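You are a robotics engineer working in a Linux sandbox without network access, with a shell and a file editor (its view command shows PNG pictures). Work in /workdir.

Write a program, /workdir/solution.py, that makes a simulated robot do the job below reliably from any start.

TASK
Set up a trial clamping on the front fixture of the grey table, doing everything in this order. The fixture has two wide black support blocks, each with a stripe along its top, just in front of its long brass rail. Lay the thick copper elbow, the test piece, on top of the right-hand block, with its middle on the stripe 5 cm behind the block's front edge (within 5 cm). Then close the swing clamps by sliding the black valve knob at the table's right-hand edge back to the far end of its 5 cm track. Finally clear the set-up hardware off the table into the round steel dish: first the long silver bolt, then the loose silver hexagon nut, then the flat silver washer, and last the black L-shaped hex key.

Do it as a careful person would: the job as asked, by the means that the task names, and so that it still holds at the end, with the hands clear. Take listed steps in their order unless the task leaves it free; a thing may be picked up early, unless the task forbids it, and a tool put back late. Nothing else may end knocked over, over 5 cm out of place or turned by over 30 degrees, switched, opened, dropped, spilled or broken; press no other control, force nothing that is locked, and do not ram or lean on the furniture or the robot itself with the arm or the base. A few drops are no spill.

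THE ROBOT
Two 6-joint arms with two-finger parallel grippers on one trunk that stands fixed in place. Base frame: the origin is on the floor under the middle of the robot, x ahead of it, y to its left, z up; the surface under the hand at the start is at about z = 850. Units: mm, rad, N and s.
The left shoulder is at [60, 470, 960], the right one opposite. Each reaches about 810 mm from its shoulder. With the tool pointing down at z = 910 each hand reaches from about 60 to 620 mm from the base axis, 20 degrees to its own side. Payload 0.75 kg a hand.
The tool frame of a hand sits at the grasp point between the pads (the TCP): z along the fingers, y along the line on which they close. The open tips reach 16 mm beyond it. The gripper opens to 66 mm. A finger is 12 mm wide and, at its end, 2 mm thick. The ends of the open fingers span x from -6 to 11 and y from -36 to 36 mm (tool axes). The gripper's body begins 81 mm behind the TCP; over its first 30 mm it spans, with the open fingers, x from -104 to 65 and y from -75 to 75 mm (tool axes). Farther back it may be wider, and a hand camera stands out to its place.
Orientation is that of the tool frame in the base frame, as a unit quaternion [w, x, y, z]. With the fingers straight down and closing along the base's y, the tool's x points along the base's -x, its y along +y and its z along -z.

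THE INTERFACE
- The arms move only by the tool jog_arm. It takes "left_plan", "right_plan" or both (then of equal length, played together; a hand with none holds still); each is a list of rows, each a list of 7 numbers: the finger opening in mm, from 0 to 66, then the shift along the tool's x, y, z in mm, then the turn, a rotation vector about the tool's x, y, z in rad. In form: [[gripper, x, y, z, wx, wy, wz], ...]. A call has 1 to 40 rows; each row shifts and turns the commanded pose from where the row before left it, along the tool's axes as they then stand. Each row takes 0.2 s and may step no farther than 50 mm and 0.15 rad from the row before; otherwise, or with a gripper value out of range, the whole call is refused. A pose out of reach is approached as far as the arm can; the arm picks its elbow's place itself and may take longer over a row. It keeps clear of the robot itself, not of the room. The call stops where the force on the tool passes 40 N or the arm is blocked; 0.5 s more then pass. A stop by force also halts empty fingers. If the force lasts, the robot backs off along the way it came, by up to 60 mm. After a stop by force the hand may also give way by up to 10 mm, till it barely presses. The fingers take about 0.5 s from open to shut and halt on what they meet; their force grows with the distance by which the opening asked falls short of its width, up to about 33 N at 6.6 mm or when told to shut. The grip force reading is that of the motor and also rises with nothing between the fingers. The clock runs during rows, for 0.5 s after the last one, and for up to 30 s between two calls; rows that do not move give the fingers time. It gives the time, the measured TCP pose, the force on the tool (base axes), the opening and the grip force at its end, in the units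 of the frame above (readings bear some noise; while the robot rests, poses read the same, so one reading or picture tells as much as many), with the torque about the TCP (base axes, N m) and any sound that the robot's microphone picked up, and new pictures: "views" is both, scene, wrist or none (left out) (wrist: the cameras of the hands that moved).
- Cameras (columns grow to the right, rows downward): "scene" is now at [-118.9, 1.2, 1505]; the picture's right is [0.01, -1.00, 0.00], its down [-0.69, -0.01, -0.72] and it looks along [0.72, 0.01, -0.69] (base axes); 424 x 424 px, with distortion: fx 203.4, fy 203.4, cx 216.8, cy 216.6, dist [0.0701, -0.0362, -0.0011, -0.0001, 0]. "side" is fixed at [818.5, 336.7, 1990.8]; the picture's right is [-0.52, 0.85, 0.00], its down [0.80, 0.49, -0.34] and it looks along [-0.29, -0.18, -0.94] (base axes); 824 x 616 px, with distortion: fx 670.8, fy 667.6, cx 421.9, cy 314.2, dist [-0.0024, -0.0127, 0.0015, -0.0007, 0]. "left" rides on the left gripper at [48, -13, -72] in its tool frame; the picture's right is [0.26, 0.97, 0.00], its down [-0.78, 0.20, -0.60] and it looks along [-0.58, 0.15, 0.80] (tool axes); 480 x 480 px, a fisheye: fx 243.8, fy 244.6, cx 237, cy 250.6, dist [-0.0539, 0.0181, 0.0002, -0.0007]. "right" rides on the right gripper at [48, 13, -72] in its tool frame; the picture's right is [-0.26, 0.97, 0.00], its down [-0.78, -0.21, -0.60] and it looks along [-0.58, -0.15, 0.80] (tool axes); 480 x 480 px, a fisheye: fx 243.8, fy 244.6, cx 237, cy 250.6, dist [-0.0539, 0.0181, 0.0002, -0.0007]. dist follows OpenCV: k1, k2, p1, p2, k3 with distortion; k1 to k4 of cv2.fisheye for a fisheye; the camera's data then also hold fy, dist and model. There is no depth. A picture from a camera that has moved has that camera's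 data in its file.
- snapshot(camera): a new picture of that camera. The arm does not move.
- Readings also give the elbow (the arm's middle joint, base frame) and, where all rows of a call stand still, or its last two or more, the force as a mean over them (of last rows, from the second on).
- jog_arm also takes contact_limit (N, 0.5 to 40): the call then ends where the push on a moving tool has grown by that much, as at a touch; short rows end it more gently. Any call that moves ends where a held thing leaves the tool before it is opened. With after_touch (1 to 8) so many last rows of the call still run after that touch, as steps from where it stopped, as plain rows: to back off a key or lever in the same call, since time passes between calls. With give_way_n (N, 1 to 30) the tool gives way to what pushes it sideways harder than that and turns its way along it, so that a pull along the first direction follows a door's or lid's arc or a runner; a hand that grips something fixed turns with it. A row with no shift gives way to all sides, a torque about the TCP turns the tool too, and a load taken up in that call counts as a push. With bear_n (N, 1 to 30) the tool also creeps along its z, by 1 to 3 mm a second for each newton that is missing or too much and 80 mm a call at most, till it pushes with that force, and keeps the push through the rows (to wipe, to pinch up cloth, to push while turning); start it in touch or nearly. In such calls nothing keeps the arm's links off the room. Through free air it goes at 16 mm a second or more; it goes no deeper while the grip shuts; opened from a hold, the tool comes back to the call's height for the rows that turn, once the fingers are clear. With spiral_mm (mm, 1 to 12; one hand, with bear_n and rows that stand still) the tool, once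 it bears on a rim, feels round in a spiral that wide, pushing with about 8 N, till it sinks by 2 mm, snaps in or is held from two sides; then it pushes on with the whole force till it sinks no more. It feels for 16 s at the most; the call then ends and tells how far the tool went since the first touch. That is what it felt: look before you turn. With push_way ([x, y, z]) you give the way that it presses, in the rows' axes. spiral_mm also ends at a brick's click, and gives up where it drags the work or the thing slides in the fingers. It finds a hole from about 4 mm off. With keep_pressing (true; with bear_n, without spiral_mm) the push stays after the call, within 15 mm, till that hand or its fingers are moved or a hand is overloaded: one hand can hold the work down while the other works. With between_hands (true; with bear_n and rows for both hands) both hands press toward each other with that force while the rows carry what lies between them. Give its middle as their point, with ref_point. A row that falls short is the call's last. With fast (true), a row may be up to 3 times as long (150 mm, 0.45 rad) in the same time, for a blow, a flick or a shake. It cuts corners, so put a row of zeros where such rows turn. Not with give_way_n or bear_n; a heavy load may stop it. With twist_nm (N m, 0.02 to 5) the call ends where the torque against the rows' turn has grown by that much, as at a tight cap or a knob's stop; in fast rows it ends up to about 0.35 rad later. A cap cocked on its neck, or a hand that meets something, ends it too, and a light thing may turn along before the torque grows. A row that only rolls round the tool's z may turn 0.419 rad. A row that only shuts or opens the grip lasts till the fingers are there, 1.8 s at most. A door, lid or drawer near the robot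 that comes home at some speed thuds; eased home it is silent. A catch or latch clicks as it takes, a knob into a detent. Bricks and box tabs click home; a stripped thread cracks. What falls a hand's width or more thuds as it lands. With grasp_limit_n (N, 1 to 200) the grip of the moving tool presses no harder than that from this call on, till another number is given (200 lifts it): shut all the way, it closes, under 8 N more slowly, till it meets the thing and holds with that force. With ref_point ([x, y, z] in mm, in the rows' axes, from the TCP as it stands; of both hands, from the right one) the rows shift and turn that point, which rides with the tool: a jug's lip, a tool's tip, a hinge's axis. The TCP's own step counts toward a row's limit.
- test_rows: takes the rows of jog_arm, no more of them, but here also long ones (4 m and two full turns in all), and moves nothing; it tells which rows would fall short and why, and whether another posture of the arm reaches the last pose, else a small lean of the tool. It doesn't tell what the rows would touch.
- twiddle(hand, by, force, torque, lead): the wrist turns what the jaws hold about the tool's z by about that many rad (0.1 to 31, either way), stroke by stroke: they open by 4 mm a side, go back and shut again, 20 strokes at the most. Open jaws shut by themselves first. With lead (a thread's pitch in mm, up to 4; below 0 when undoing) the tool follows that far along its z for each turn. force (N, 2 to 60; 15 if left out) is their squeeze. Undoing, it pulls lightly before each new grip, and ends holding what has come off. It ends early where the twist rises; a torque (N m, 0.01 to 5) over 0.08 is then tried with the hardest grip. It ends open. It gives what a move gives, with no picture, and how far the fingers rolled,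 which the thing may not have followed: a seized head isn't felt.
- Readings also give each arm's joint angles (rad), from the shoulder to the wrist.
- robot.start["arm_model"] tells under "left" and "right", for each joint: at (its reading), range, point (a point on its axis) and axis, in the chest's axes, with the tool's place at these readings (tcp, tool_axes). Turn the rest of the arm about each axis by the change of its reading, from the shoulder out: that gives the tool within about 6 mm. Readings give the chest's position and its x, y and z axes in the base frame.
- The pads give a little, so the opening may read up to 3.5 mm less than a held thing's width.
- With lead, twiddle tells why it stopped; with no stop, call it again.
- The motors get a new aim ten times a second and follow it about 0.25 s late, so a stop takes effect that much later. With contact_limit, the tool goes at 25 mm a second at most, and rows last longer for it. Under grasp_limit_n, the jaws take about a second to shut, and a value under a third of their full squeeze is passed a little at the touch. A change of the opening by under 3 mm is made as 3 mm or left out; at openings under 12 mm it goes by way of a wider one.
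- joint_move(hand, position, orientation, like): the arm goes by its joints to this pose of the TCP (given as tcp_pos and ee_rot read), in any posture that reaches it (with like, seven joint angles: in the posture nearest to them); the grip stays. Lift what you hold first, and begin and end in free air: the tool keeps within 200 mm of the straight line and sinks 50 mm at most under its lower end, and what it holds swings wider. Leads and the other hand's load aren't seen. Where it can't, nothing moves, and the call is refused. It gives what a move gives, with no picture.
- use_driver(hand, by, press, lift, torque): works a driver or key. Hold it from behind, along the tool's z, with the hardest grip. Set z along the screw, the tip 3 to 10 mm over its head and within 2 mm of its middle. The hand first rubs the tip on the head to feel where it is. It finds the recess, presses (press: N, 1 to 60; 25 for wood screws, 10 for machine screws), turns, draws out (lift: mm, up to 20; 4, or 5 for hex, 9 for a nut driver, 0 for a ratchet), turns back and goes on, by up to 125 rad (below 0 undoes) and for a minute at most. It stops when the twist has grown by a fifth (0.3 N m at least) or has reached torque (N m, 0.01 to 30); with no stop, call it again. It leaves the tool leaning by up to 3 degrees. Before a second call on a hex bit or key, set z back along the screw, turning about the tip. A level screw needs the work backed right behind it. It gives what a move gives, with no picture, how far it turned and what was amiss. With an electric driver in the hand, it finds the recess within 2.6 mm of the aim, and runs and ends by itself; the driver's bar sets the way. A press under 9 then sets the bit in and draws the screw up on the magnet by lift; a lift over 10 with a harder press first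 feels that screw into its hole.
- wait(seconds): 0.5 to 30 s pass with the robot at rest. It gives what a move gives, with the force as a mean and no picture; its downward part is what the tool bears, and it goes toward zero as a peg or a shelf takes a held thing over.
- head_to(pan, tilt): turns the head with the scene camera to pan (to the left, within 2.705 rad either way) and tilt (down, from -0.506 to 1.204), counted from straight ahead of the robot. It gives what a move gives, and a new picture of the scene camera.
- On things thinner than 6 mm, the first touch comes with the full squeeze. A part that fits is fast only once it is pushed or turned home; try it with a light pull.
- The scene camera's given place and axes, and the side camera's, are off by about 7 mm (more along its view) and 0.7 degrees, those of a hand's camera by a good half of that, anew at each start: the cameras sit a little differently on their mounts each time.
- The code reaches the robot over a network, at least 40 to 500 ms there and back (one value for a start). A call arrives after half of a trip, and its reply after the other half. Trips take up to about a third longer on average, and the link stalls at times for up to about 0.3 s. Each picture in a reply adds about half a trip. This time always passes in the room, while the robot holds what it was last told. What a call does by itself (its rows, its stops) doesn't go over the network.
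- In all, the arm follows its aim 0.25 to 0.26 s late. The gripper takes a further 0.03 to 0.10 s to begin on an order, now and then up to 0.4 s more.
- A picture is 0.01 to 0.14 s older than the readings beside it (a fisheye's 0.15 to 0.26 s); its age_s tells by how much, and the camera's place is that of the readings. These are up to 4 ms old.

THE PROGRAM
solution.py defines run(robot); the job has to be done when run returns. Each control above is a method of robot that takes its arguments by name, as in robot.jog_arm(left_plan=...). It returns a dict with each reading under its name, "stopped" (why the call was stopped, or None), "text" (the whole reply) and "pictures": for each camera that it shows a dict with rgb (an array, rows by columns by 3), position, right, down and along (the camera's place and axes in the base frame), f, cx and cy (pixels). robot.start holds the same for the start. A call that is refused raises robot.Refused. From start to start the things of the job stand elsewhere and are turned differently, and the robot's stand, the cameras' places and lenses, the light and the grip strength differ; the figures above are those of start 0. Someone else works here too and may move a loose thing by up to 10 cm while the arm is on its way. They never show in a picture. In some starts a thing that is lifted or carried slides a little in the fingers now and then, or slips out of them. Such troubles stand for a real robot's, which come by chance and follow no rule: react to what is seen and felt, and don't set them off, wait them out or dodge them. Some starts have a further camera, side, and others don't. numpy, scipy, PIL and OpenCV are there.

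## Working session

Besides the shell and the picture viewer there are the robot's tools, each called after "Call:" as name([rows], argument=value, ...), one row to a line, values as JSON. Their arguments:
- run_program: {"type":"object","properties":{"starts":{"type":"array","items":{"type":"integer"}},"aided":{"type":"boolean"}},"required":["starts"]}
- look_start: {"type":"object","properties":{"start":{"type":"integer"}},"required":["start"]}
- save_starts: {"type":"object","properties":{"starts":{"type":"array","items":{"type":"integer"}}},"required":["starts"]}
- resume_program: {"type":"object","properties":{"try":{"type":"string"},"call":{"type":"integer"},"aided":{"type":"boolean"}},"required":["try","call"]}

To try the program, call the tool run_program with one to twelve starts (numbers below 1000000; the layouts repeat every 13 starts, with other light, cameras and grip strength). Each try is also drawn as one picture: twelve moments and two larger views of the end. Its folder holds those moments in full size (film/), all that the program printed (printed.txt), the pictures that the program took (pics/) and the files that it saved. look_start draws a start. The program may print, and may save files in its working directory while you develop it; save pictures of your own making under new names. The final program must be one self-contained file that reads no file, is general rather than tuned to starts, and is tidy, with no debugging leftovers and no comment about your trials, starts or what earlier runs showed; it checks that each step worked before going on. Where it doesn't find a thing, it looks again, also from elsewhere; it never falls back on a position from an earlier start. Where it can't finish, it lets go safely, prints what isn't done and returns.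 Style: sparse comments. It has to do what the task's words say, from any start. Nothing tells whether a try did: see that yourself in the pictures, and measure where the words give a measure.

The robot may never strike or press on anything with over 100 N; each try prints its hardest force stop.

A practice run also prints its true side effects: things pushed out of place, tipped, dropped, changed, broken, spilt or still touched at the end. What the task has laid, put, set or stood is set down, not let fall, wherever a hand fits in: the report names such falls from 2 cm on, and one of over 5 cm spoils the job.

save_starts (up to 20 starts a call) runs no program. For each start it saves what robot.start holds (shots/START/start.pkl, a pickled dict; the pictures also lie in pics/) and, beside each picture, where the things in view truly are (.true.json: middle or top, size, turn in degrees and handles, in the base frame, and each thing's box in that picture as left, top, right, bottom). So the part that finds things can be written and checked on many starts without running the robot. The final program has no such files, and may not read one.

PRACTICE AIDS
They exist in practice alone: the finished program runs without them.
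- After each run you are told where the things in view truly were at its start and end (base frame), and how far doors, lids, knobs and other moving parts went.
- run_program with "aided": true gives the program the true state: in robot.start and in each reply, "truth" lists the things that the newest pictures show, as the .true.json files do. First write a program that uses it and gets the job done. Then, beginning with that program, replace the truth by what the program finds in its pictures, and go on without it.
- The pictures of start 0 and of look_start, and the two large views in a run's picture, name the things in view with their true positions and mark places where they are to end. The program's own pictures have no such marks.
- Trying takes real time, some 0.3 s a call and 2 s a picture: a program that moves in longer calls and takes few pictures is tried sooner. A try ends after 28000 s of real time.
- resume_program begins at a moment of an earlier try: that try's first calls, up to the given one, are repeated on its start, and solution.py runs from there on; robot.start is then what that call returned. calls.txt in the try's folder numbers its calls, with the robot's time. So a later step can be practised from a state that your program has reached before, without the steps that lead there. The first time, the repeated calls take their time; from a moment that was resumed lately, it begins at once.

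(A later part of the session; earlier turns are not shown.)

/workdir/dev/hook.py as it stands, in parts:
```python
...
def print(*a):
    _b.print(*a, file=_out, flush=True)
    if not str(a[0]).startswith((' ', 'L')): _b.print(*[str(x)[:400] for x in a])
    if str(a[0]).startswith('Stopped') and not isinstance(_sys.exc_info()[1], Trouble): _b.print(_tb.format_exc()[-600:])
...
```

View /workdir/v/a.png

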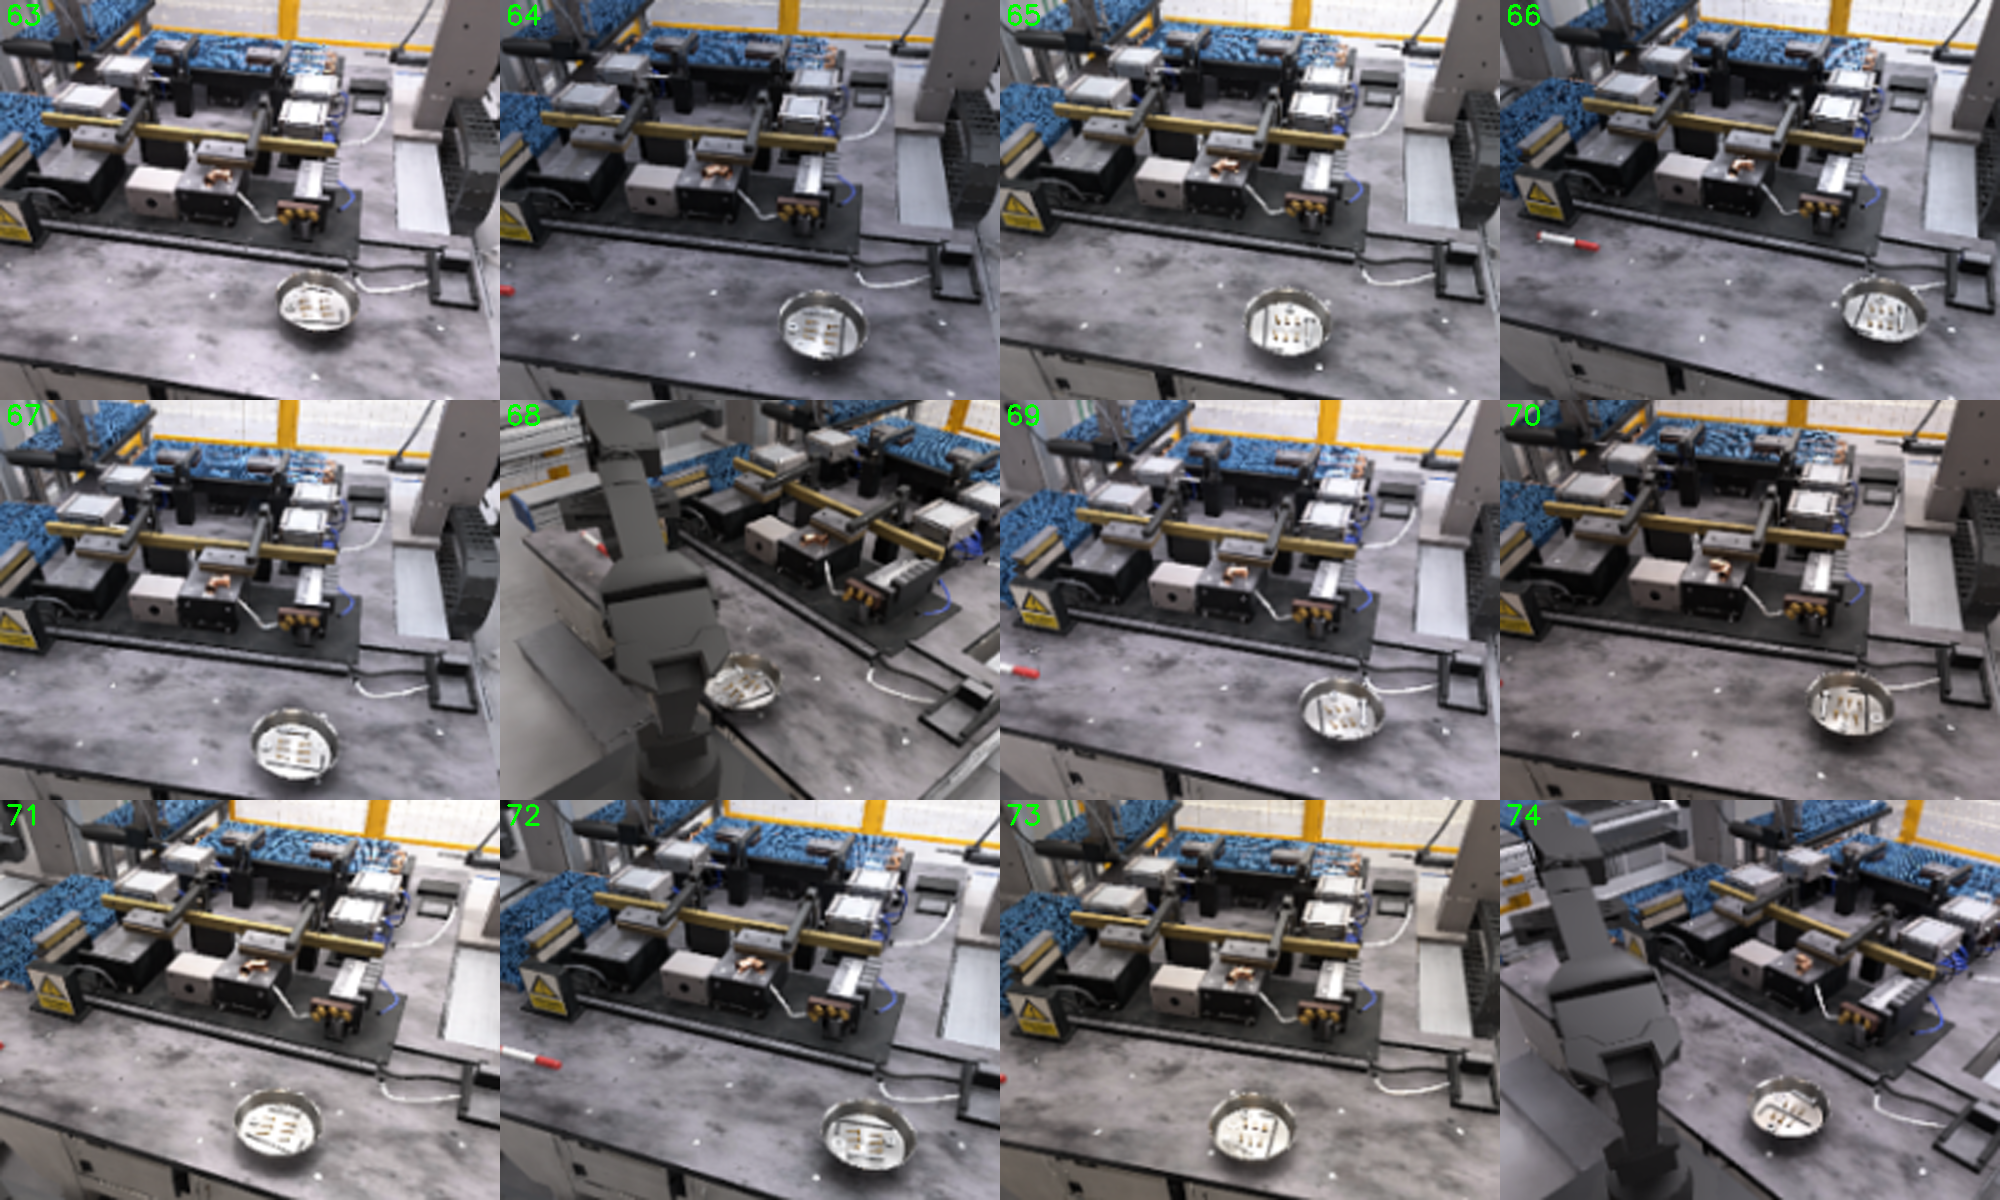

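Call:
run_program(starts=[75,1303,20817,48211,91004,150155,277778,390009,512345,654321,777787,987654])

```text
start 75: the program ran to its end; ended at 332 s after 165 calls; force stops 0; side effects: none; picture: runs/021_start75/film.png
truly, at the start (base frame, mm): copper elbow middle [404.0, -145.0, 862.0], turned -73.0 degrees; front fixture top [745.0, -45.0, 940.0], turned -90.0 degrees; clamp slide valve middle [599.0, -648.0, 884.0], slid to 0.0 (shut 0.0, open 50.0); bolt middle [355.0, -652.0, 859.0], turned -162.0 degrees; screw dish middle [390.0, -427.0, 871.0], turned -90.0 degrees; nut middle [422.0, -526.0, 854.0], turned 89.0 degrees; washer middle [548.0, -290.0, 851.0], turned 163.0 degrees; hex key middle [455.0, -258.0, 852.0], turned -84.0 degrees; screw middle [372.0, -412.0, 867.0], turned -90.0 degrees; screw middle [390.0, -411.0, 867.0], turned -82.0 degrees; screw middle [372.0, -448.0, 867.0], turned -86.0 degrees; screw middle [408.0, -411.0, 867.0], turned -74.0 degrees; screw middle [390.0, -447.0, 867.0], turned -78.0 degrees; screw middle [408.0, -447.0, 867.0], turned -70.0 degrees; marker pen middle [423.0, 235.0, 859.0], turned -90.0 degrees
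truly, at the end (base frame, mm): copper elbow middle [742.0, -155.0, 952.0], turned 16.0 degrees; front fixture top [745.0, -45.0, 940.0], turned -90.0 degrees; clamp slide valve middle [649.0, -648.0, 884.0], slid to 50.0 (shut 0.0, open 50.0); bolt middle [352.0, -433.0, 873.0], turned -77.0 degrees; screw dish middle [390.0, -427.0, 871.0], turned -90.0 degrees; nut middle [393.0, -469.0, 868.0], turned 89.0 degrees; washer middle [433.0, -428.0, 865.0], turned -9.0 degrees; hex key middle [399.0, -404.0, 866.0], turned 150.0 degrees; screw middle [372.0, -447.0, 867.0], turned -86.0 degrees; screw middle [390.0, -446.0, 867.0], turned -78.0 degrees; screw middle [372.0, -412.0, 867.0], turned -90.0 degrees; screw middle [409.0, -446.0, 867.0], turned -70.0 degrees; screw middle [390.0, -411.0, 867.0], turned -82.0 degrees
truly, parts that move: clamp slide valve slides from 0 (shut) to 50 (open) mm: 0 at the start, 0 to 50 on the way, 50 at the end; front inner swing clamp turns from -3 (shut) to 78 (open) degrees: 78 at the start, -3 to 78 on the way, -3 at the end; front outer swing clamp turns from -3 (shut) to 78 (open) degrees: 78 at the start, 78 to 78 on the way, 78 at the end; drive cabinet fan turns from 0 (shut) to 360 (open) degrees: -0 at the start, -0 to -0 on the way, -0 at the end

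start 1303: the program ran to its end; ended at 273 s after 148 calls; force stops 1, the hardest at 43 N; side effects: none; picture: runs/021_start1303/film.png
truly, at the start (base frame, mm): copper elbow middle [392.0, 839.0, 862.0], turned 71.0 degrees; front fixture top [645.0, 855.0, 940.0], turned -90.0 degrees; clamp slide valve middle [499.0, 252.0, 884.0], slid to 0.0 (shut 0.0, open 50.0); bolt middle [301.0, 336.0, 859.0], turned 81.0 degrees; screw dish middle [258.0, 551.0, 871.0], turned 177.0 degrees; nut middle [391.0, 371.0, 854.0], turned -120.0 degrees; washer middle [377.0, 747.0, 851.0], turned -116.0 degrees; hex key middle [301.0, 718.0, 852.0], turned 104.0 degrees; screw middle [273.0, 532.0, 867.0], turned -167.0 degrees; screw middle [274.0, 550.0, 867.0], turned -175.0 degrees; screw middle [274.0, 568.0, 867.0], turned 177.0 degrees; screw middle [238.0, 534.0, 867.0], turned -163.0 degrees; screw middle [238.0, 552.0, 867.0], turned -171.0 degrees; screw middle [238.0, 570.0, 867.0], turned -179.0 degrees
truly, at the end (base frame, mm): copper elbow middle [649.0, 747.0, 953.0], turned 93.0 degrees; front fixture top [645.0, 855.0, 940.0], turned -90.0 degrees; clamp slide valve middle [549.0, 252.0, 884.0], slid to 50.0 (shut 0.0, open 50.0); bolt middle [251.0, 514.0, 873.0], turned 178.0 degrees; screw dish middle [259.0, 551.0, 871.0], turned 177.0 degrees; nut middle [301.0, 541.0, 868.0], turned -60.0 degrees; washer middle [214.0, 540.0, 865.0], turned -147.0 degrees; hex key middle [261.0, 574.0, 866.0], turned 164.0 degrees; screw middle [239.0, 570.0, 867.0], turned -179.0 degrees; screw middle [239.0, 552.0, 867.0], turned -171.0 degrees; screw middle [238.0, 534.0, 867.0], turned -163.0 degrees; screw middle [275.0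, 568.0, 867.0], turned 177.0 degrees; screw middle [275.0, 550.0, 867.0], turned -175.0 degrees; screw middle [274.0, 532.0, 867.0], turned -167.0 degrees
truly, parts that move: clamp slide valve slides from 0 (shut) to 50 (open) mm: 0 at the start, 0 to 50 on the way, 50 at the end; front inner swing clamp turns from -3 (shut) to 78 (open) degrees: 78 at the start, -3 to 78 on the way, -3 at the end; front outer swing clamp turns from -3 (shut) to 78 (open) degrees: 78 at the start, -3 to 78 on the way, -3 at the end; drive cabinet fan turns from 0 (shut) to 360 (open) degrees: -0 at the start, -0 to -0 on the way, -0 at the end

start 20817: the program ran to its end; ended at 420 s after 167 calls; force stops 0; side effects: none; picture: runs/021_start20817/film.png
truly, at the start (base frame, mm): copper elbow middle [456.0, 378.0, 862.0], turned 142.0 degrees; front fixture top [745.0, 405.0, 940.0], turned -90.0 degrees; clamp slide valve middle [599.0, -198.0, 884.0], slid to 0.0 (shut 0.0, open 50.0); bolt middle [442.0, -170.0, 859.0], turned 158.0 degrees; screw dish middle [468.0, 18.0, 871.0], turned 27.0 degrees; nut middle [441.0, -227.0, 854.0], turned 170.0 degrees; washer middle [414.0, 183.0, 851.0], turned 162.0 degrees; hex key middle [333.0, 188.0, 852.0], turned 124.0 degrees; screw middle [453.0, 11.0, 867.0], turned 35.0 degrees; screw middle [445.0, 27.0, 867.0], turned 43.0 degrees; screw middle [462.0, -5.0, 867.0], turned 27.0 degrees; screw middle [485.0, 27.0, 867.0], turned 39.0 degrees; screw middle [477.0, 43.0, 867.0], turned 47.0 degrees; screw middle [494.0, 11.0, 867.0], turned 31.0 degrees
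truly, at the end (base frame, mm): copper elbow middle [747.0, 298.0, 952.0], turned 95.0 degrees; front fixture top [745.0, 405.0, 940.0], turned -90.0 degrees; clamp slide valve middle [649.0, -198.0, 884.0], slid to 50.0 (shut 0.0, open 50.0); bolt middle [478.0, -16.0, 873.0], turned -167.0 degrees; screw dish middle [468.0, 18.0, 871.0], turned 27.0 degrees; nut middle [462.0, 0.0, 872.0], turned 147.0 degrees; washer middle [513.0, 30.0, 865.0], turned 162.0 degrees; hex key middle [462.0, 32.0, 866.0], turned -158.0 degrees; marker pen middle [423.0, 680.0, 859.0], turned -90.0 degrees
truly, parts that move: clamp slide valve slides from 0 (shut) to 50 (open) mm: 0 at the start, 0 to 50 on the way, 50 at the end; front inner swing clamp turns from -3 (shut) to 78 (open) degrees: 78 at the start, -3 to 78 on the way, -3 at the end; front outer swing clamp turns from -3 (shut) to 78 (open) degrees: 78 at the start, -3 to 78 on the way, -3 at the end; drive cabinet fan turns from 0 (shut) to 360 (open) degrees: -0 at the start, -0 to -0 on the way, -0 at the end
The nut: it slipped out of the fingers. Trying again.
The nut slipped over the dish and is not on the table; taking it to be in the dish.

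start 48211: the program ran to its end; ended at 338 s after 146 calls; force stops 0; side effects: none; picture: runs/021_start48211/film.png
truly, at the start (base frame, mm): copper elbow middle [466.0, 332.0, 862.0], turned -9.0 degrees; front fixture top [745.0, 455.0, 940.0], turned -90.0 degrees; clamp slide valve middle [599.0, -148.0, 884.0], slid to 0.0 (shut 0.0, open 50.0); bolt middle [474.0, -92.0, 859.0], turned -180.0 degrees; screw dish middle [436.0, 31.0, 871.0], turned 99.0 degrees; nut middle [483.0, -186.0, 854.0], turned 74.0 degrees; washer middle [396.0, 144.0, 851.0], turned 93.0 degrees; hex key middle [398.0, 218.0, 852.0], turned 128.0 degrees; screw middle [421.0, 12.0, 867.0], turned 115.0 degrees; screw middle [415.0, 47.0, 867.0], turned 119.0 degrees; screw middle [433.0, 50.0, 867.0], turned 111.0 degrees; screw middle [439.0, 15.0, 867.0], turned 107.0 degrees; screw middle [450.0, 54.0, 867.0], turned 103.0 degrees; screw middle [456.0, 19.0, 867.0], turned 99.0 degrees
truly, at the end (base frame, mm): copper elbow middle [746.0, 348.0, 952.0], turned 65.0 degrees; front fixture top [745.0, 455.0, 940.0], turned -90.0 degrees; clamp slide valve middle [649.0, -148.0, 884.0], slid to 50.0 (shut 0.0, open 50.0); bolt middle [475.0, 19.0, 873.0], turned -107.0 degrees; screw dish middle [436.0, 31.0, 871.0], turned 99.0 degrees; nut middle [432.0, 80.0, 868.0], turned -29.0 degrees; washer middle [468.0, 65.0, 865.0], turned -88.0 degrees; hex key middle [418.0, 28.0, 866.0], turned -90.0 degrees; marker pen middle [423.0, 687.0, 859.0], turned -90.0 degrees
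truly, parts that move: clamp slide valve slides from 0 (shut) to 50 (open) mm: 0 at the start, 0 to 50 on the way, 50 at the end; front inner swing clamp turns from -3 (shut) to 78 (open) degrees: 78 at the start, 78 to 78 on the way, 78 at the end; front outer swing clamp turns from -3 (shut) to 78 (open) degrees: 78 at the start, 78 to 78 on the way, 78 at the end; drive cabinet fan turns from 0 (shut) to 360 (open) degrees: -0 at the start, -0 to -0 on the way, -0 at the end

start 91004: the program ran to its end; ended at 304 s after 148 calls; force stops 0; side effects: none; picture: runs/021_start91004/film.png
truly, at the start (base frame, mm): copper elbow middle [456.0, 378.0, 862.0], turned 142.0 degrees; front fixture top [745.0, 405.0, 940.0], turned -90.0 degrees; clamp slide valve middle [599.0, -198.0, 884.0], slid to 0.0 (shut 0.0, open 50.0); bolt middle [442.0, -170.0, 859.0], turned 158.0 degrees; screw dish middle [468.0, 18.0, 871.0], turned 27.0 degrees; nut middle [441.0, -227.0, 854.0], turned 170.0 degrees; washer middle [414.0, 183.0, 851.0], turned 162.0 degrees; hex key middle [333.0, 188.0, 852.0], turned 124.0 degrees; screw middle [445.0, 27.0, 867.0], turned 43.0 degrees; screw middle [477.0, 43.0, 867.0], turned 47.0 degrees; screw middle [453.0, 11.0, 867.0], turned 35.0 degrees; screw middle [462.0, -5.0, 867.0], turned 27.0 degrees; screw middle [485.0, 27.0, 867.0], turned 39.0 degrees; screw middle [494.0, 11.0, 867.0], turned 31.0 degrees
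truly, at the end (base frame, mm): copper elbow middle [746.0, 298.0, 952.0], turned 93.0 degrees; front fixture top [745.0, 405.0, 940.0], turned -90.0 degrees; clamp slide valve middle [649.0, -198.0, 884.0], slid to 50.0 (shut 0.0, open 50.0); bolt middle [481.0, -16.0, 873.0], turned -165.0 degrees; screw dish middle [468.0, 18.0, 871.0], turned 27.0 degrees; nut middle [433.0, -7.0, 868.0], turned -149.0 degrees; washer middle [516.0, 28.0, 865.0], turned -58.0 degrees; hex key middle [462.0, 37.0, 866.0], turned -166.0 degrees; marker pen middle [423.0, 680.0, 859.0], turned -90.0 degrees
truly, parts that move: clamp slide valve slides from 0 (shut) to 50 (open) mm: 0 at the start, 0 to 50 on the way, 50 at the end; front inner swing clamp turns from -3 (shut) to 78 (open) degrees: 78 at the start, -3 to 78 on the way, -3 at the end; front outer swing clamp turns from -3 (shut) to 78 (open) degrees: 78 at the start, 78 to 78 on the way, 78 at the end; drive cabinet fan turns from 0 (shut) to 360 (open) degrees: -0 at the start, -0 to -0 on the way, -0 at the end

start 150155: the program ran to its end; ended at 364 s after 150 calls; force stops 0; side effects: none; picture: runs/021_start150155/film.png
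truly, at the start (base frame, mm): copper elbow middle [411.0, 312.0, 862.0], turned 70.0 degrees; front fixture top [745.0, 355.0, 940.0], turned -90.0 degrees; clamp slide valve middle [599.0, -248.0, 884.0], slid to 0.0 (shut 0.0, open 50.0); bolt middle [407.0, -250.0, 859.0], turned -66.0 degrees; screw dish middle [484.0, -40.0, 871.0], turned 173.0 degrees; nut middle [395.0, -162.0, 854.0], turned -162.0 degrees; washer middle [421.0, 100.0, 851.0], turned 104.0 degrees; hex key middle [346.0, 114.0, 852.0], turned 168.0 degrees; screw middle [462.0, -56.0, 867.0], turned -167.0 degrees; screw middle [465.0, -38.0, 867.0], turned -175.0 degrees; screw middle [466.0, -20.0, 867.0], turned 177.0 degrees; screw middle [498.0, -60.0, 867.0], turned -171.0 degrees; screw middle [500.0, -42.0, 867.0], turned -179.0 degrees; screw middle [501.0, -24.0, 867.0], turned 173.0 degrees
truly, at the end (base frame, mm): copper elbow middle [742.0, 248.0, 952.0], turned -5.0 degrees; front fixture top [745.0, 355.0, 940.0], turned -90.0 degrees; clamp slide valve middle [649.0, -248.0, 884.0], slid to 50.0 (shut 0.0, open 50.0); bolt middle [491.0, 1.0, 873.0], turned -180.0 degrees; screw dish middle [484.0, -40.0, 871.0], turned 173.0 degrees; nut middle [442.0, -30.0, 868.0], turned -120.0 degrees; washer middle [468.0, -58.0, 869.0], turned -174.0 degrees; hex key middle [490.0, -56.0, 866.0], turned 4.0 degrees; marker pen middle [423.0, 655.0, 859.0], turned -90.0 degrees
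truly, parts that move: clamp slide valve slides from 0 (shut) to 50 (open) mm: 0 at the start, 0 to 50 on the way, 50 at the end; front inner swing clamp turns from -3 (shut) to 78 (open) degrees: 78 at the start, -3 to 78 on the way, -3 at the end; front outer swing clamp turns from -3 (shut) to 78 (open) degrees: 78 at the start, 78 to 78 on the way, 78 at the end; drive cabinet fan turns from 0 (shut) to 360 (open) degrees: -0 at the start, -0 to -0 on the way, -0 at the end

start 277778: the program ran to its end; ended at 317 s after 143 calls; force stops 0; side effects: none; picture: runs/021_start277778/film.png
truly, at the start (base frame, mm): copper elbow middle [466.0, 332.0, 862.0], turned -9.0 degrees; front fixture top [745.0, 455.0, 940.0], turned -90.0 degrees; clamp slide valve middle [599.0, -148.0, 884.0], slid to 0.0 (shut 0.0, open 50.0); bolt middle [474.0, -92.0, 859.0], turned -180.0 degrees; screw dish middle [436.0, 31.0, 871.0], turned 99.0 degrees; nut middle [483.0, -186.0, 854.0], turned 74.0 degrees; washer middle [396.0, 144.0, 851.0], turned 93.0 degrees; hex key middle [398.0, 218.0, 852.0], turned 128.0 degrees; screw middle [415.0, 47.0, 867.0], turned 119.0 degrees; screw middle [433.0, 50.0, 867.0], turned 111.0 degrees; screw middle [421.0, 12.0, 867.0], turned 115.0 degrees; screw middle [450.0, 54.0, 867.0], turned 103.0 degrees; screw middle [439.0, 15.0, 867.0], turned 107.0 degrees; screw middle [456.0, 19.0, 867.0], turned 99.0 degrees
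truly, at the end (base frame, mm): copper elbow middle [752.0, 347.0, 952.0], turned 61.0 degrees; front fixture top [745.0, 455.0, 940.0], turned -90.0 degrees; clamp slide valve middle [649.0, -148.0, 884.0], slid to 50.0 (shut 0.0, open 50.0); bolt middle [473.0, 19.0, 873.0], turned -104.0 degrees; screw dish middle [437.0, 31.0, 871.0], turned 101.0 degrees; nut middle [436.0, 77.0, 868.0], turned -90.0 degrees; washer middle [468.0, 65.0, 865.0], turned 95.0 degrees; hex key middle [416.0, 27.0, 866.0], turned -90.0 degrees; marker pen middle [423.0, 687.0, 859.0], turned -90.0 degrees
truly, parts that move: clamp slide valve slides from 0 (shut) to 50 (open) mm: 0 at the start, 0 to 50 on the way, 50 at the end; front inner swing clamp turns from -3 (shut) to 78 (open) degrees: 78 at the start, -3 to 78 on the way, -3 at the end; front outer swing clamp turns from -3 (shut) to 78 (open) degrees: 78 at the start, 78 to 78 on the way, 78 at the end; drive cabinet fan turns from 0 (shut) to 360 (open) degrees: -0 at the start, -0 to -0 on the way, -0 at the end

start 390009: the program ran to its end; ended at 349 s after 158 calls; force stops 0; side effects: none; picture: runs/021_start390009/film.png
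truly, at the start (base frame, mm): copper elbow middle [216.0, 796.0, 862.0], turned -17.0 degrees; front fixture top [645.0, 755.0, 940.0], turned -90.0 degrees; clamp slide valve middle [499.0, 152.0, 884.0], slid to 0.0 (shut 0.0, open 50.0); bolt middle [315.0, 195.0, 859.0], turned 90.0 degrees; screw dish middle [330.0, 418.0, 871.0], turned 5.0 degrees; nut middle [372.0, 269.0, 854.0], turned -90.0 degrees; washer middle [364.0, 664.0, 851.0], turned -30.0 degrees; hex key middle [264.0, 538.0, 852.0], turned -170.0 degrees; screw middle [348.0, 438.0, 867.0], turned 25.0 degrees; screw middle [349.0, 420.0, 867.0], turned 17.0 degrees; screw middle [352.0, 402.0, 867.0], turned 9.0 degrees; screw middle [312.0, 435.0, 867.0], turned 21.0 degrees; screw middle [314.0, 417.0, 867.0], turned 13.0 degrees; screw middle [316.0, 399.0, 867.0], turned 5.0 degrees
truly, at the end (base frame, mm): copper elbow middle [647.0, 647.0, 952.0], turned 1.0 degrees; front fixture top [645.0, 755.0, 940.0], turned -90.0 degrees; clamp slide valve middle [549.0, 152.0, 884.0], slid to 50.0 (shut 0.0, open 50.0); bolt middle [326.0, 376.0, 873.0], turned 179.0 degrees; screw dish middle [331.0, 418.0, 871.0], turned 5.0 degrees; nut middle [378.0, 412.0, 868.0], turned -62.0 degrees; washer middle [290.0, 403.0, 865.0], turned -60.0 degrees; hex key middle [332.0, 438.0, 866.0], turned -180.0 degrees; screw middle [313.0, 435.0, 867.0], turned 21.0 degrees; screw middle [315.0, 417.0, 867.0], turned 13.0 degrees; screw middle [317.0, 399.0, 867.0], turned 5.0 degrees; screw middle [350.0, 420.0, 867.0], turned 16.0 degrees; screw middle [353.0, 402.0, 867.0], turned 9.0 degrees
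truly, parts that move: clamp slide valve slides from 0 (shut) to 50 (open) mm: 0 at the start, 0 to 50 on the way, 50 at the end; front inner swing clamp turns from -3 (shut) to 78 (open) degrees: 78 at the start, -3 to 78 on the way, -3 at the end; front outer swing clamp turns from -3 (shut) to 78 (open) degrees: 78 at the start, -3 to 78 on the way, -3 at the end; drive cabinet fan turns from 0 (shut) to 360 (open) degrees: -0 at the start, -0 to -0 on the way, -0 at the end

start 512345: the program ran to its end; ended at 352 s after 151 calls; force stops 0; side effects: none; picture: runs/021_start512345/film.png
truly, at the start (base frame, mm): copper elbow middle [516.0, 320.0, 862.0], turned 147.0 degrees; front fixture top [745.0, 355.0, 940.0], turned -90.0 degrees; clamp slide valve middle [599.0, -248.0, 884.0], slid to 0.0 (shut 0.0, open 50.0); bolt middle [410.0, -200.0, 859.0], turned 72.0 degrees; screw dish middle [390.0, 36.0, 871.0], turned -90.0 degrees; nut middle [452.0, -119.0, 854.0], turned -132.0 degrees; washer middle [535.0, 169.0, 851.0], turned -32.0 degrees; hex key middle [332.0, 200.0, 852.0], turned 26.0 degrees; screw middle [372.0, 51.0, 867.0], turned -90.0 degrees; screw middle [390.0, 52.0, 867.0], turned -82.0 degrees; screw middle [372.0, 15.0, 867.0], turned -86.0 degrees; screw middle [408.0, 52.0, 867.0], turned -74.0 degrees; screw middle [390.0, 16.0, 867.0], turned -78.0 degrees; screw middle [408.0, 16.0, 867.0], turned -70.0 degrees
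truly, at the end (base frame, mm): copper elbow middle [744.0, 249.0, 952.0], turned 79.0 degrees; front fixture top [745.0, 355.0, 940.0], turned -90.0 degrees; clamp slide valve middle [649.0, -248.0, 884.0], slid to 50.0 (shut 0.0, open 50.0); bolt middle [435.0, 41.0, 873.0], turned 85.0 degrees; screw dish middle [394.0, 37.0, 871.0], turned -96.0 degrees; nut middle [397.0, 84.0, 868.0], turned -94.0 degrees; washer middle [412.0, -9.0, 865.0], turned -132.0 degrees; hex key middle [376.0, 35.0, 866.0], turned -98.0 degrees; marker pen middle [423.0, 699.0, 859.0], turned -90.0 degrees
truly, parts that move: clamp slide valve slides from 0 (shut) to 50 (open) mm: 0 at the start, 0 to 50 on the way, 50 at the end; front inner swing clamp turns from -3 (shut) to 78 (open) degrees: 78 at the start, -3 to 78 on the way, -3 at the end; front outer swing clamp turns from -3 (shut) to 78 (open) degrees: 78 at the start, 78 to 78 on the way, 78 at the end; drive cabinet fan turns from 0 (shut) to 360 (open) degrees: -0 at the start, -0 to -0 on the way, -0 at the end

start 654321: the program ran to its end; ended at 328 s after 150 calls; force stops 0; side effects: none; picture: runs/021_start654321/film.png
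truly, at the start (base frame, mm): copper elbow middle [411.0, 312.0, 862.0], turned 70.0 degrees; front fixture top [745.0, 355.0, 940.0], turned -90.0 degrees; clamp slide valve middle [599.0, -248.0, 884.0], slid to 0.0 (shut 0.0, open 50.0); bolt middle [407.0, -250.0, 859.0], turned -66.0 degrees; screw dish middle [484.0, -40.0, 871.0], turned 173.0 degrees; nut middle [395.0, -162.0, 854.0], turned -162.0 degrees; washer middle [421.0, 100.0, 851.0], turned 104.0 degrees; hex key middle [346.0, 114.0, 852.0], turned 168.0 degrees; screw middle [466.0, -20.0, 867.0], turned 177.0 degrees; screw middle [462.0, -56.0, 867.0], turned -167.0 degrees; screw middle [465.0, -38.0, 867.0], turned -175.0 degrees; screw middle [498.0, -60.0, 867.0], turned -171.0 degrees; screw middle [501.0, -24.0, 867.0], turned 173.0 degrees; screw middle [500.0, -42.0, 867.0], turned -179.0 degrees
truly, at the end (base frame, mm): copper elbow middle [746.0, 246.0, 952.0], turned -4.0 degrees; front fixture top [745.0, 355.0, 940.0], turned -90.0 degrees; clamp slide valve middle [649.0, -248.0, 884.0], slid to 50.0 (shut 0.0, open 50.0); bolt middle [489.0, 4.0, 873.0], turned -2.0 degrees; screw dish middle [484.0, -40.0, 871.0], turned 173.0 degrees; nut middle [441.0, -33.0, 868.0], turned -122.0 degrees; washer middle [489.0, -48.0, 868.0], turned -43.0 degrees; hex key middle [486.0, -58.0, 866.0], turned -3.0 degrees; marker pen middle [423.0, 655.0, 859.0], turned -90.0 degrees
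truly, parts that move: clamp slide valve slides from 0 (shut) to 50 (open) mm: 0 at the start, 0 to 50 on the way, 50 at the end; front inner swing clamp turns from -3 (shut) to 78 (open) degrees: 78 at the start, -3 to 78 on the way, -3 at the end; front outer swing clamp turns from -3 (shut) to 78 (open) degrees: 78 at the start, 78 to 78 on the way, 78 at the end; drive cabinet fan turns from 0 (shut) to 360 (open) degrees: -0 at the start, -0 to -0 on the way, -0 at the end

start 777787: the program ran to its end; ended at 337 s after 160 calls; force stops 0; side effects: none; picture: runs/021_start777787/film.png
truly, at the start (base frame, mm): copper elbow middle [404.0, -145.0, 862.0], turned -73.0 degrees; front fixture top [745.0, -45.0, 940.0], turned -90.0 degrees; clamp slide valve middle [599.0, -648.0, 884.0], slid to 0.0 (shut 0.0, open 50.0); bolt middle [355.0, -652.0, 859.0], turned -162.0 degrees; screw dish middle [390.0, -427.0, 871.0], turned -90.0 degrees; nut middle [422.0, -526.0, 854.0], turned 89.0 degrees; washer middle [548.0, -290.0, 851.0], turned 163.0 degrees; hex key middle [455.0, -258.0, 852.0], turned -84.0 degrees; screw middle [372.0, -412.0, 867.0], turned -90.0 degrees; screw middle [372.0, -448.0, 867.0], turned -86.0 degrees; screw middle [390.0, -411.0, 867.0], turned -82.0 degrees; screw middle [390.0, -447.0, 867.0], turned -78.0 degrees; screw middle [408.0, -411.0, 867.0], turned -74.0 degrees; screw middle [408.0, -447.0, 867.0], turned -70.0 degrees; marker pen middle [423.0, 235.0, 859.0], turned -90.0 degrees
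truly, at the end (base frame, mm): copper elbow middle [743.0, -155.0, 952.0], turned 15.0 degrees; front fixture top [745.0, -45.0, 940.0], turned -90.0 degrees; clamp slide valve middle [649.0, -648.0, 884.0], slid to 50.0 (shut 0.0, open 50.0); bolt middle [353.0, -434.0, 873.0], turned -77.0 degrees; screw dish middle [390.0, -427.0, 871.0], turned -90.0 degrees; nut middle [382.0, -382.0, 868.0], turned 29.0 degrees; washer middle [394.0, -472.0, 865.0], turned -16.0 degrees; hex key middle [413.0, -430.0, 866.0], turned 75.0 degrees; screw middle [372.0, -447.0, 867.0], turned -86.0 degrees; screw middle [390.0, -446.0, 867.0], turned -78.0 degrees; screw middle [372.0, -412.0, 867.0], turned -90.0 degrees; screw middle [408.0, -446.0, 867.0], turned -70.0 degrees; screw middle [390.0, -411.0, 867.0], turned -82.0 degrees
truly, parts that move: clamp slide valve slides from 0 (shut) to 50 (open) mm: 0 at the start, 0 to 50 on the way, 50 at the end; front inner swing clamp turns from -3 (shut) to 78 (open) degrees: 78 at the start, -3 to 78 on the way, -3 at the end; front outer swing clamp turns from -3 (shut) to 78 (open) degrees: 78 at the start, 78 to 78 on the way, 78 at the end

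start 987654: the program ran to its end; ended at 382 s after 172 calls; force stops 0; side effects: none; picture: runs/021_start987654/film.png
truly, at the start (base frame, mm): copper elbow middle [411.0, 312.0, 862.0], turned 70.0 degrees; front fixture top [745.0, 355.0, 940.0], turned -90.0 degrees; clamp slide valve middle [599.0, -248.0, 884.0], slid to 0.0 (shut 0.0, open 50.0); bolt middle [407.0, -250.0, 859.0], turned -66.0 degrees; screw dish middle [484.0, -40.0, 871.0], turned 173.0 degrees; nut middle [395.0, -162.0, 854.0], turned -162.0 degrees; washer middle [421.0, 100.0, 851.0], turned 104.0 degrees; hex key middle [346.0, 114.0, 852.0], turned 168.0 degrees; screw middle [462.0, -56.0, 867.0], turned -167.0 degrees; screw middle [465.0, -38.0, 867.0], turned -175.0 degrees; screw middle [466.0, -20.0, 867.0], turned 177.0 degrees; screw middle [498.0, -60.0, 867.0], turned -171.0 degrees; screw middle [500.0, -42.0, 867.0], turned -179.0 degrees; screw middle [501.0, -24.0, 867.0], turned 173.0 degrees
truly, at the end (base frame, mm): copper elbow middle [746.0, 245.0, 952.0], turned -5.0 degrees; front fixture top [745.0, 355.0, 940.0], turned -90.0 degrees; clamp slide valve middle [649.0, -248.0, 884.0], slid to 50.0 (shut 0.0, open 50.0); bolt middle [484.0, -76.0, 870.0], turned -3.0 degrees; screw dish middle [484.0, -40.0, 871.0], turned 173.0 degrees; nut middle [437.0, -49.0, 868.0], turned 180.0 degrees; washer middle [530.0, -55.0, 865.0], turned -60.0 degrees; hex key middle [490.0, -25.0, 866.0], turned 164.0 degrees; marker pen middle [423.0, 655.0, 859.0], turned -90.0 degrees
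truly, parts that move: clamp slide valve slides from 0 (shut) to 50 (open) mm: 0 at the start, 0 to 50 on the way, 50 at the end; front inner swing clamp turns from -3 (shut) to 78 (open) degrees: 78 at the start, -3 to 78 on the way, -3 at the end; front outer swing clamp turns from -3 (shut) to 78 (open) degrees: 78 at the start, 78 to 78 on the way, 78 at the end
The bolt: it slipped out of the fingers. Trying again.
The bolt: it slipped out of the fingers. Trying again.
```

```bash
cd /workdir && python - <<'E'
import cv2,glob,numpy as np
ims=[]
for s in [75, 1303, 20817, 48211, 91004, 150155, 277778, 390009, 512345, 654321, 777787, 987654]:
    im=cv2.imread(sorted(glob.glob(f'runs/021_start{s}/film/*.png'))[-1])
    c=im[75:255,215:440]
    c=cv2.resize(c,(500,400),interpolation=cv2.INTER_CUBIC);cv2.putText(c,f'{s}',(5,24),0,.9,(0,255,0),2);ims.append(c)
cv2.imwrite('v/a.png',np.vstack([np.hstack(ims[i:i+4]) for i in (0,4,8)]))
E={75:(742,-155,0,-400),1303:(649,747,-100,500),20817:(747,298,0,50),48211:(746,348,0,100),91004:(746,298,0,50),150155:(742,248,0,0),277778:(752,347,0,100),390009:(647,647,-100,400),512345:(744,249,0,0),654321:(746,246,0,0),777787:(743,-155,0,-400),987654:(746,245,0,0)}
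print([(round(float(np.hypot(x-dx-753,y-dy-260))),round(float(np.hypot(x-dx-750,y-dy-210)))) for s,(x,y,dx,dy) in E.items()])
print(sorted({s%13 for s in list(E)+list(range(63,75))}))
E
cmp solution.py runs/021_start75/solution.py && cmp solution.py runs/020_start63/solution.py && echo same; grep -n "open(\|pickle\|truth\|import " solution.py; grep -n "#" solution.py; awk 'length>120' solution.py | wc -l
```

```text
[(19, 36), (14, 37), (13, 38), (14, 38), (14, 38), (16, 39), (13, 37), (14, 37), (14, 39), (16, 36), (18, 36), (17, 35)]
[0, 1, 2, 3, 4, 5, 6, 7, 8, 9, 10, 11, 12]
same
7:import itertools
9:import cv2
10:import numpy as np
11:from scipy.optimize import least_squares
12:from scipy.spatial.transform import Rotation
34:# ---------------------------------------------------------------- geometry
109:# ---------------------------------------------------------------- pictures
111:# One finger in the tool frame, y counted outwards from its gripping face.
201:# ---------------------------------------------------------------- map of the table top
319:# ---------------------------------------------------------------- the table and its fixture
323:KNOB_FACE = np.array([290.0, 56.5, 38.0])  # where the fingertips push
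325:PAD_FRONT = 485.0  # the closing clamp comes down behind this x
328:    ((257, 400), (13, 99), (0, 13)), ((270, 400), (16, 97), (0, 21)),  # valve
329:    ((278, 355), (100, 160), (0, 15)), ((258, 355), (160, 232), (0, 15)), ((285, 355), (232, 262), (0, 24)),  # hoses
330:    ((311, 340), (255, 985), (0, 24)),  # guide rail
331:    ((355, 625), (235, 1000), (0, 12)),  # base plate
332:    ((385, 577), (300, 420), (0, 90)), ((400, 577), (420, 503), (0, 72)),  # manifold and its hose
334:    ((582, 700), (235, 1215), (0, 150)),  # brass rail and clamps
335:    ((254, 312), (885, 1020), (0, 108)),  # warning sign
447:# ---------------------------------------------------------------- the loose things
602:EDGE_LINE = 6.0  # the table's bright edge looks like a rod
658:# ---------------------------------------------------------------- the arms
895:# ---------------------------------------------------------------- planning
1053:# ---------------------------------------------------------------- the job
1080:    # ------------------------------------------------ seeing
1232:    # ------------------------------------------------ moving
1283:    # ------------------------------------------------ picking and placing
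1443:    # ------------------------------------------------ the steps
0
```

View /workdir/v/a.png

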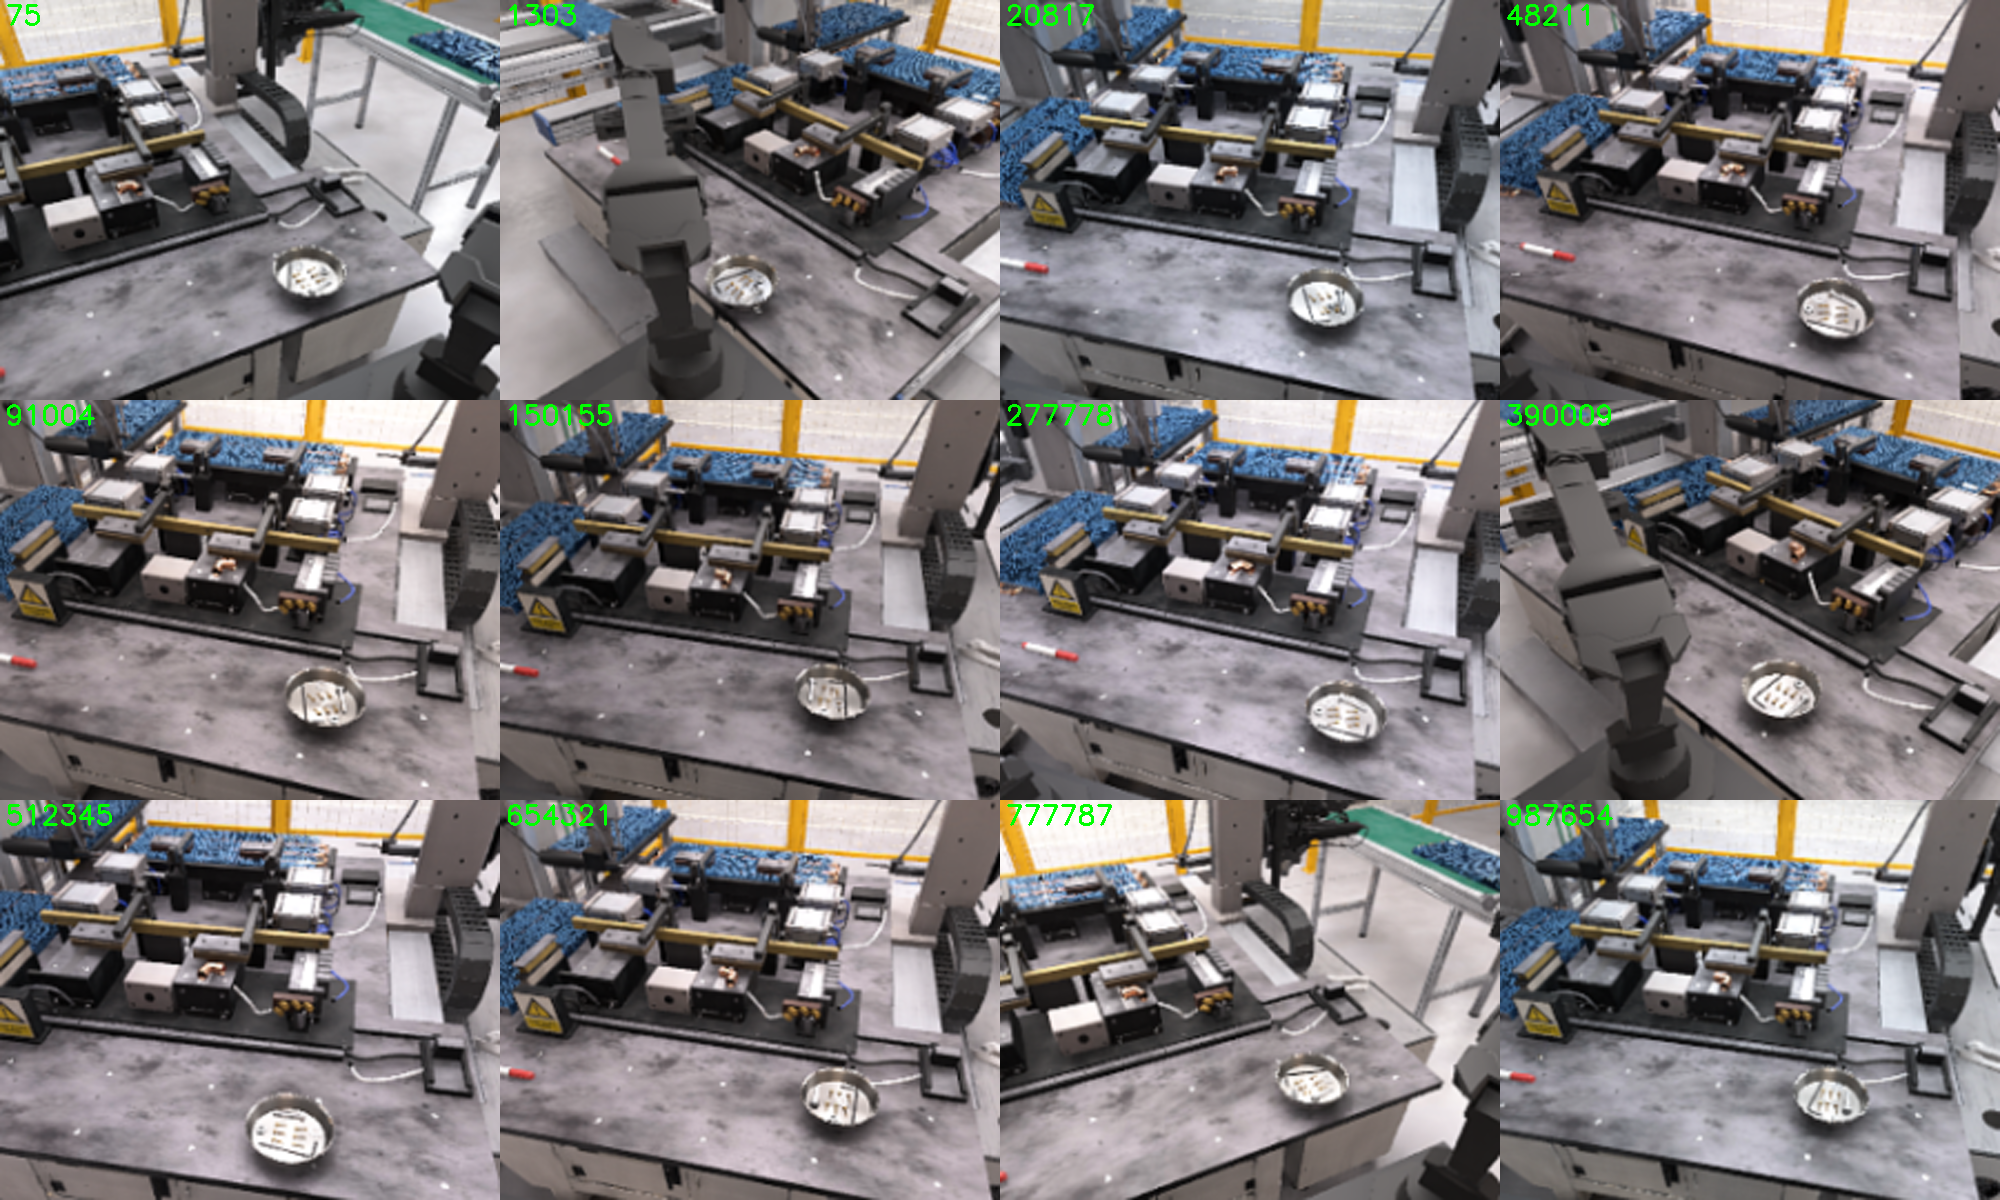

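```bash
cd /workdir && python - <<'E'
import cv2,glob,numpy as np
ims=[]
for s in [75,777787]:
    im=cv2.imread(sorted(glob.glob(f'runs/021_start{s}/film/*.png'))[-1])
    c=cv2.resize(im[95:215,160:330],(595,420),interpolation=cv2.INTER_CUBIC);cv2.putText(c,f'{s}',(5,24),0,.9,(0,255,0),2);ims.append(c)
cv2.imwrite('v/a.png',np.hstack(ims))
E
```

```text
(no output)
```

View /workdir/v/a.png

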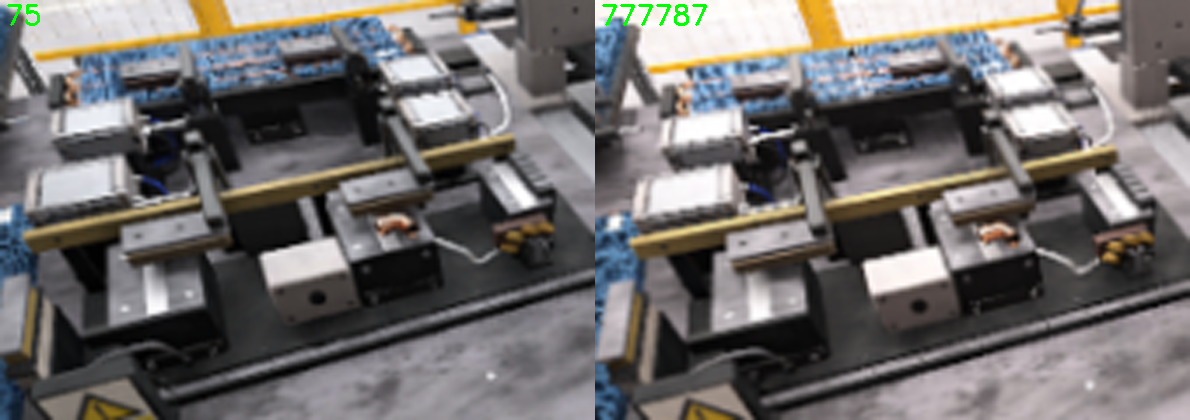

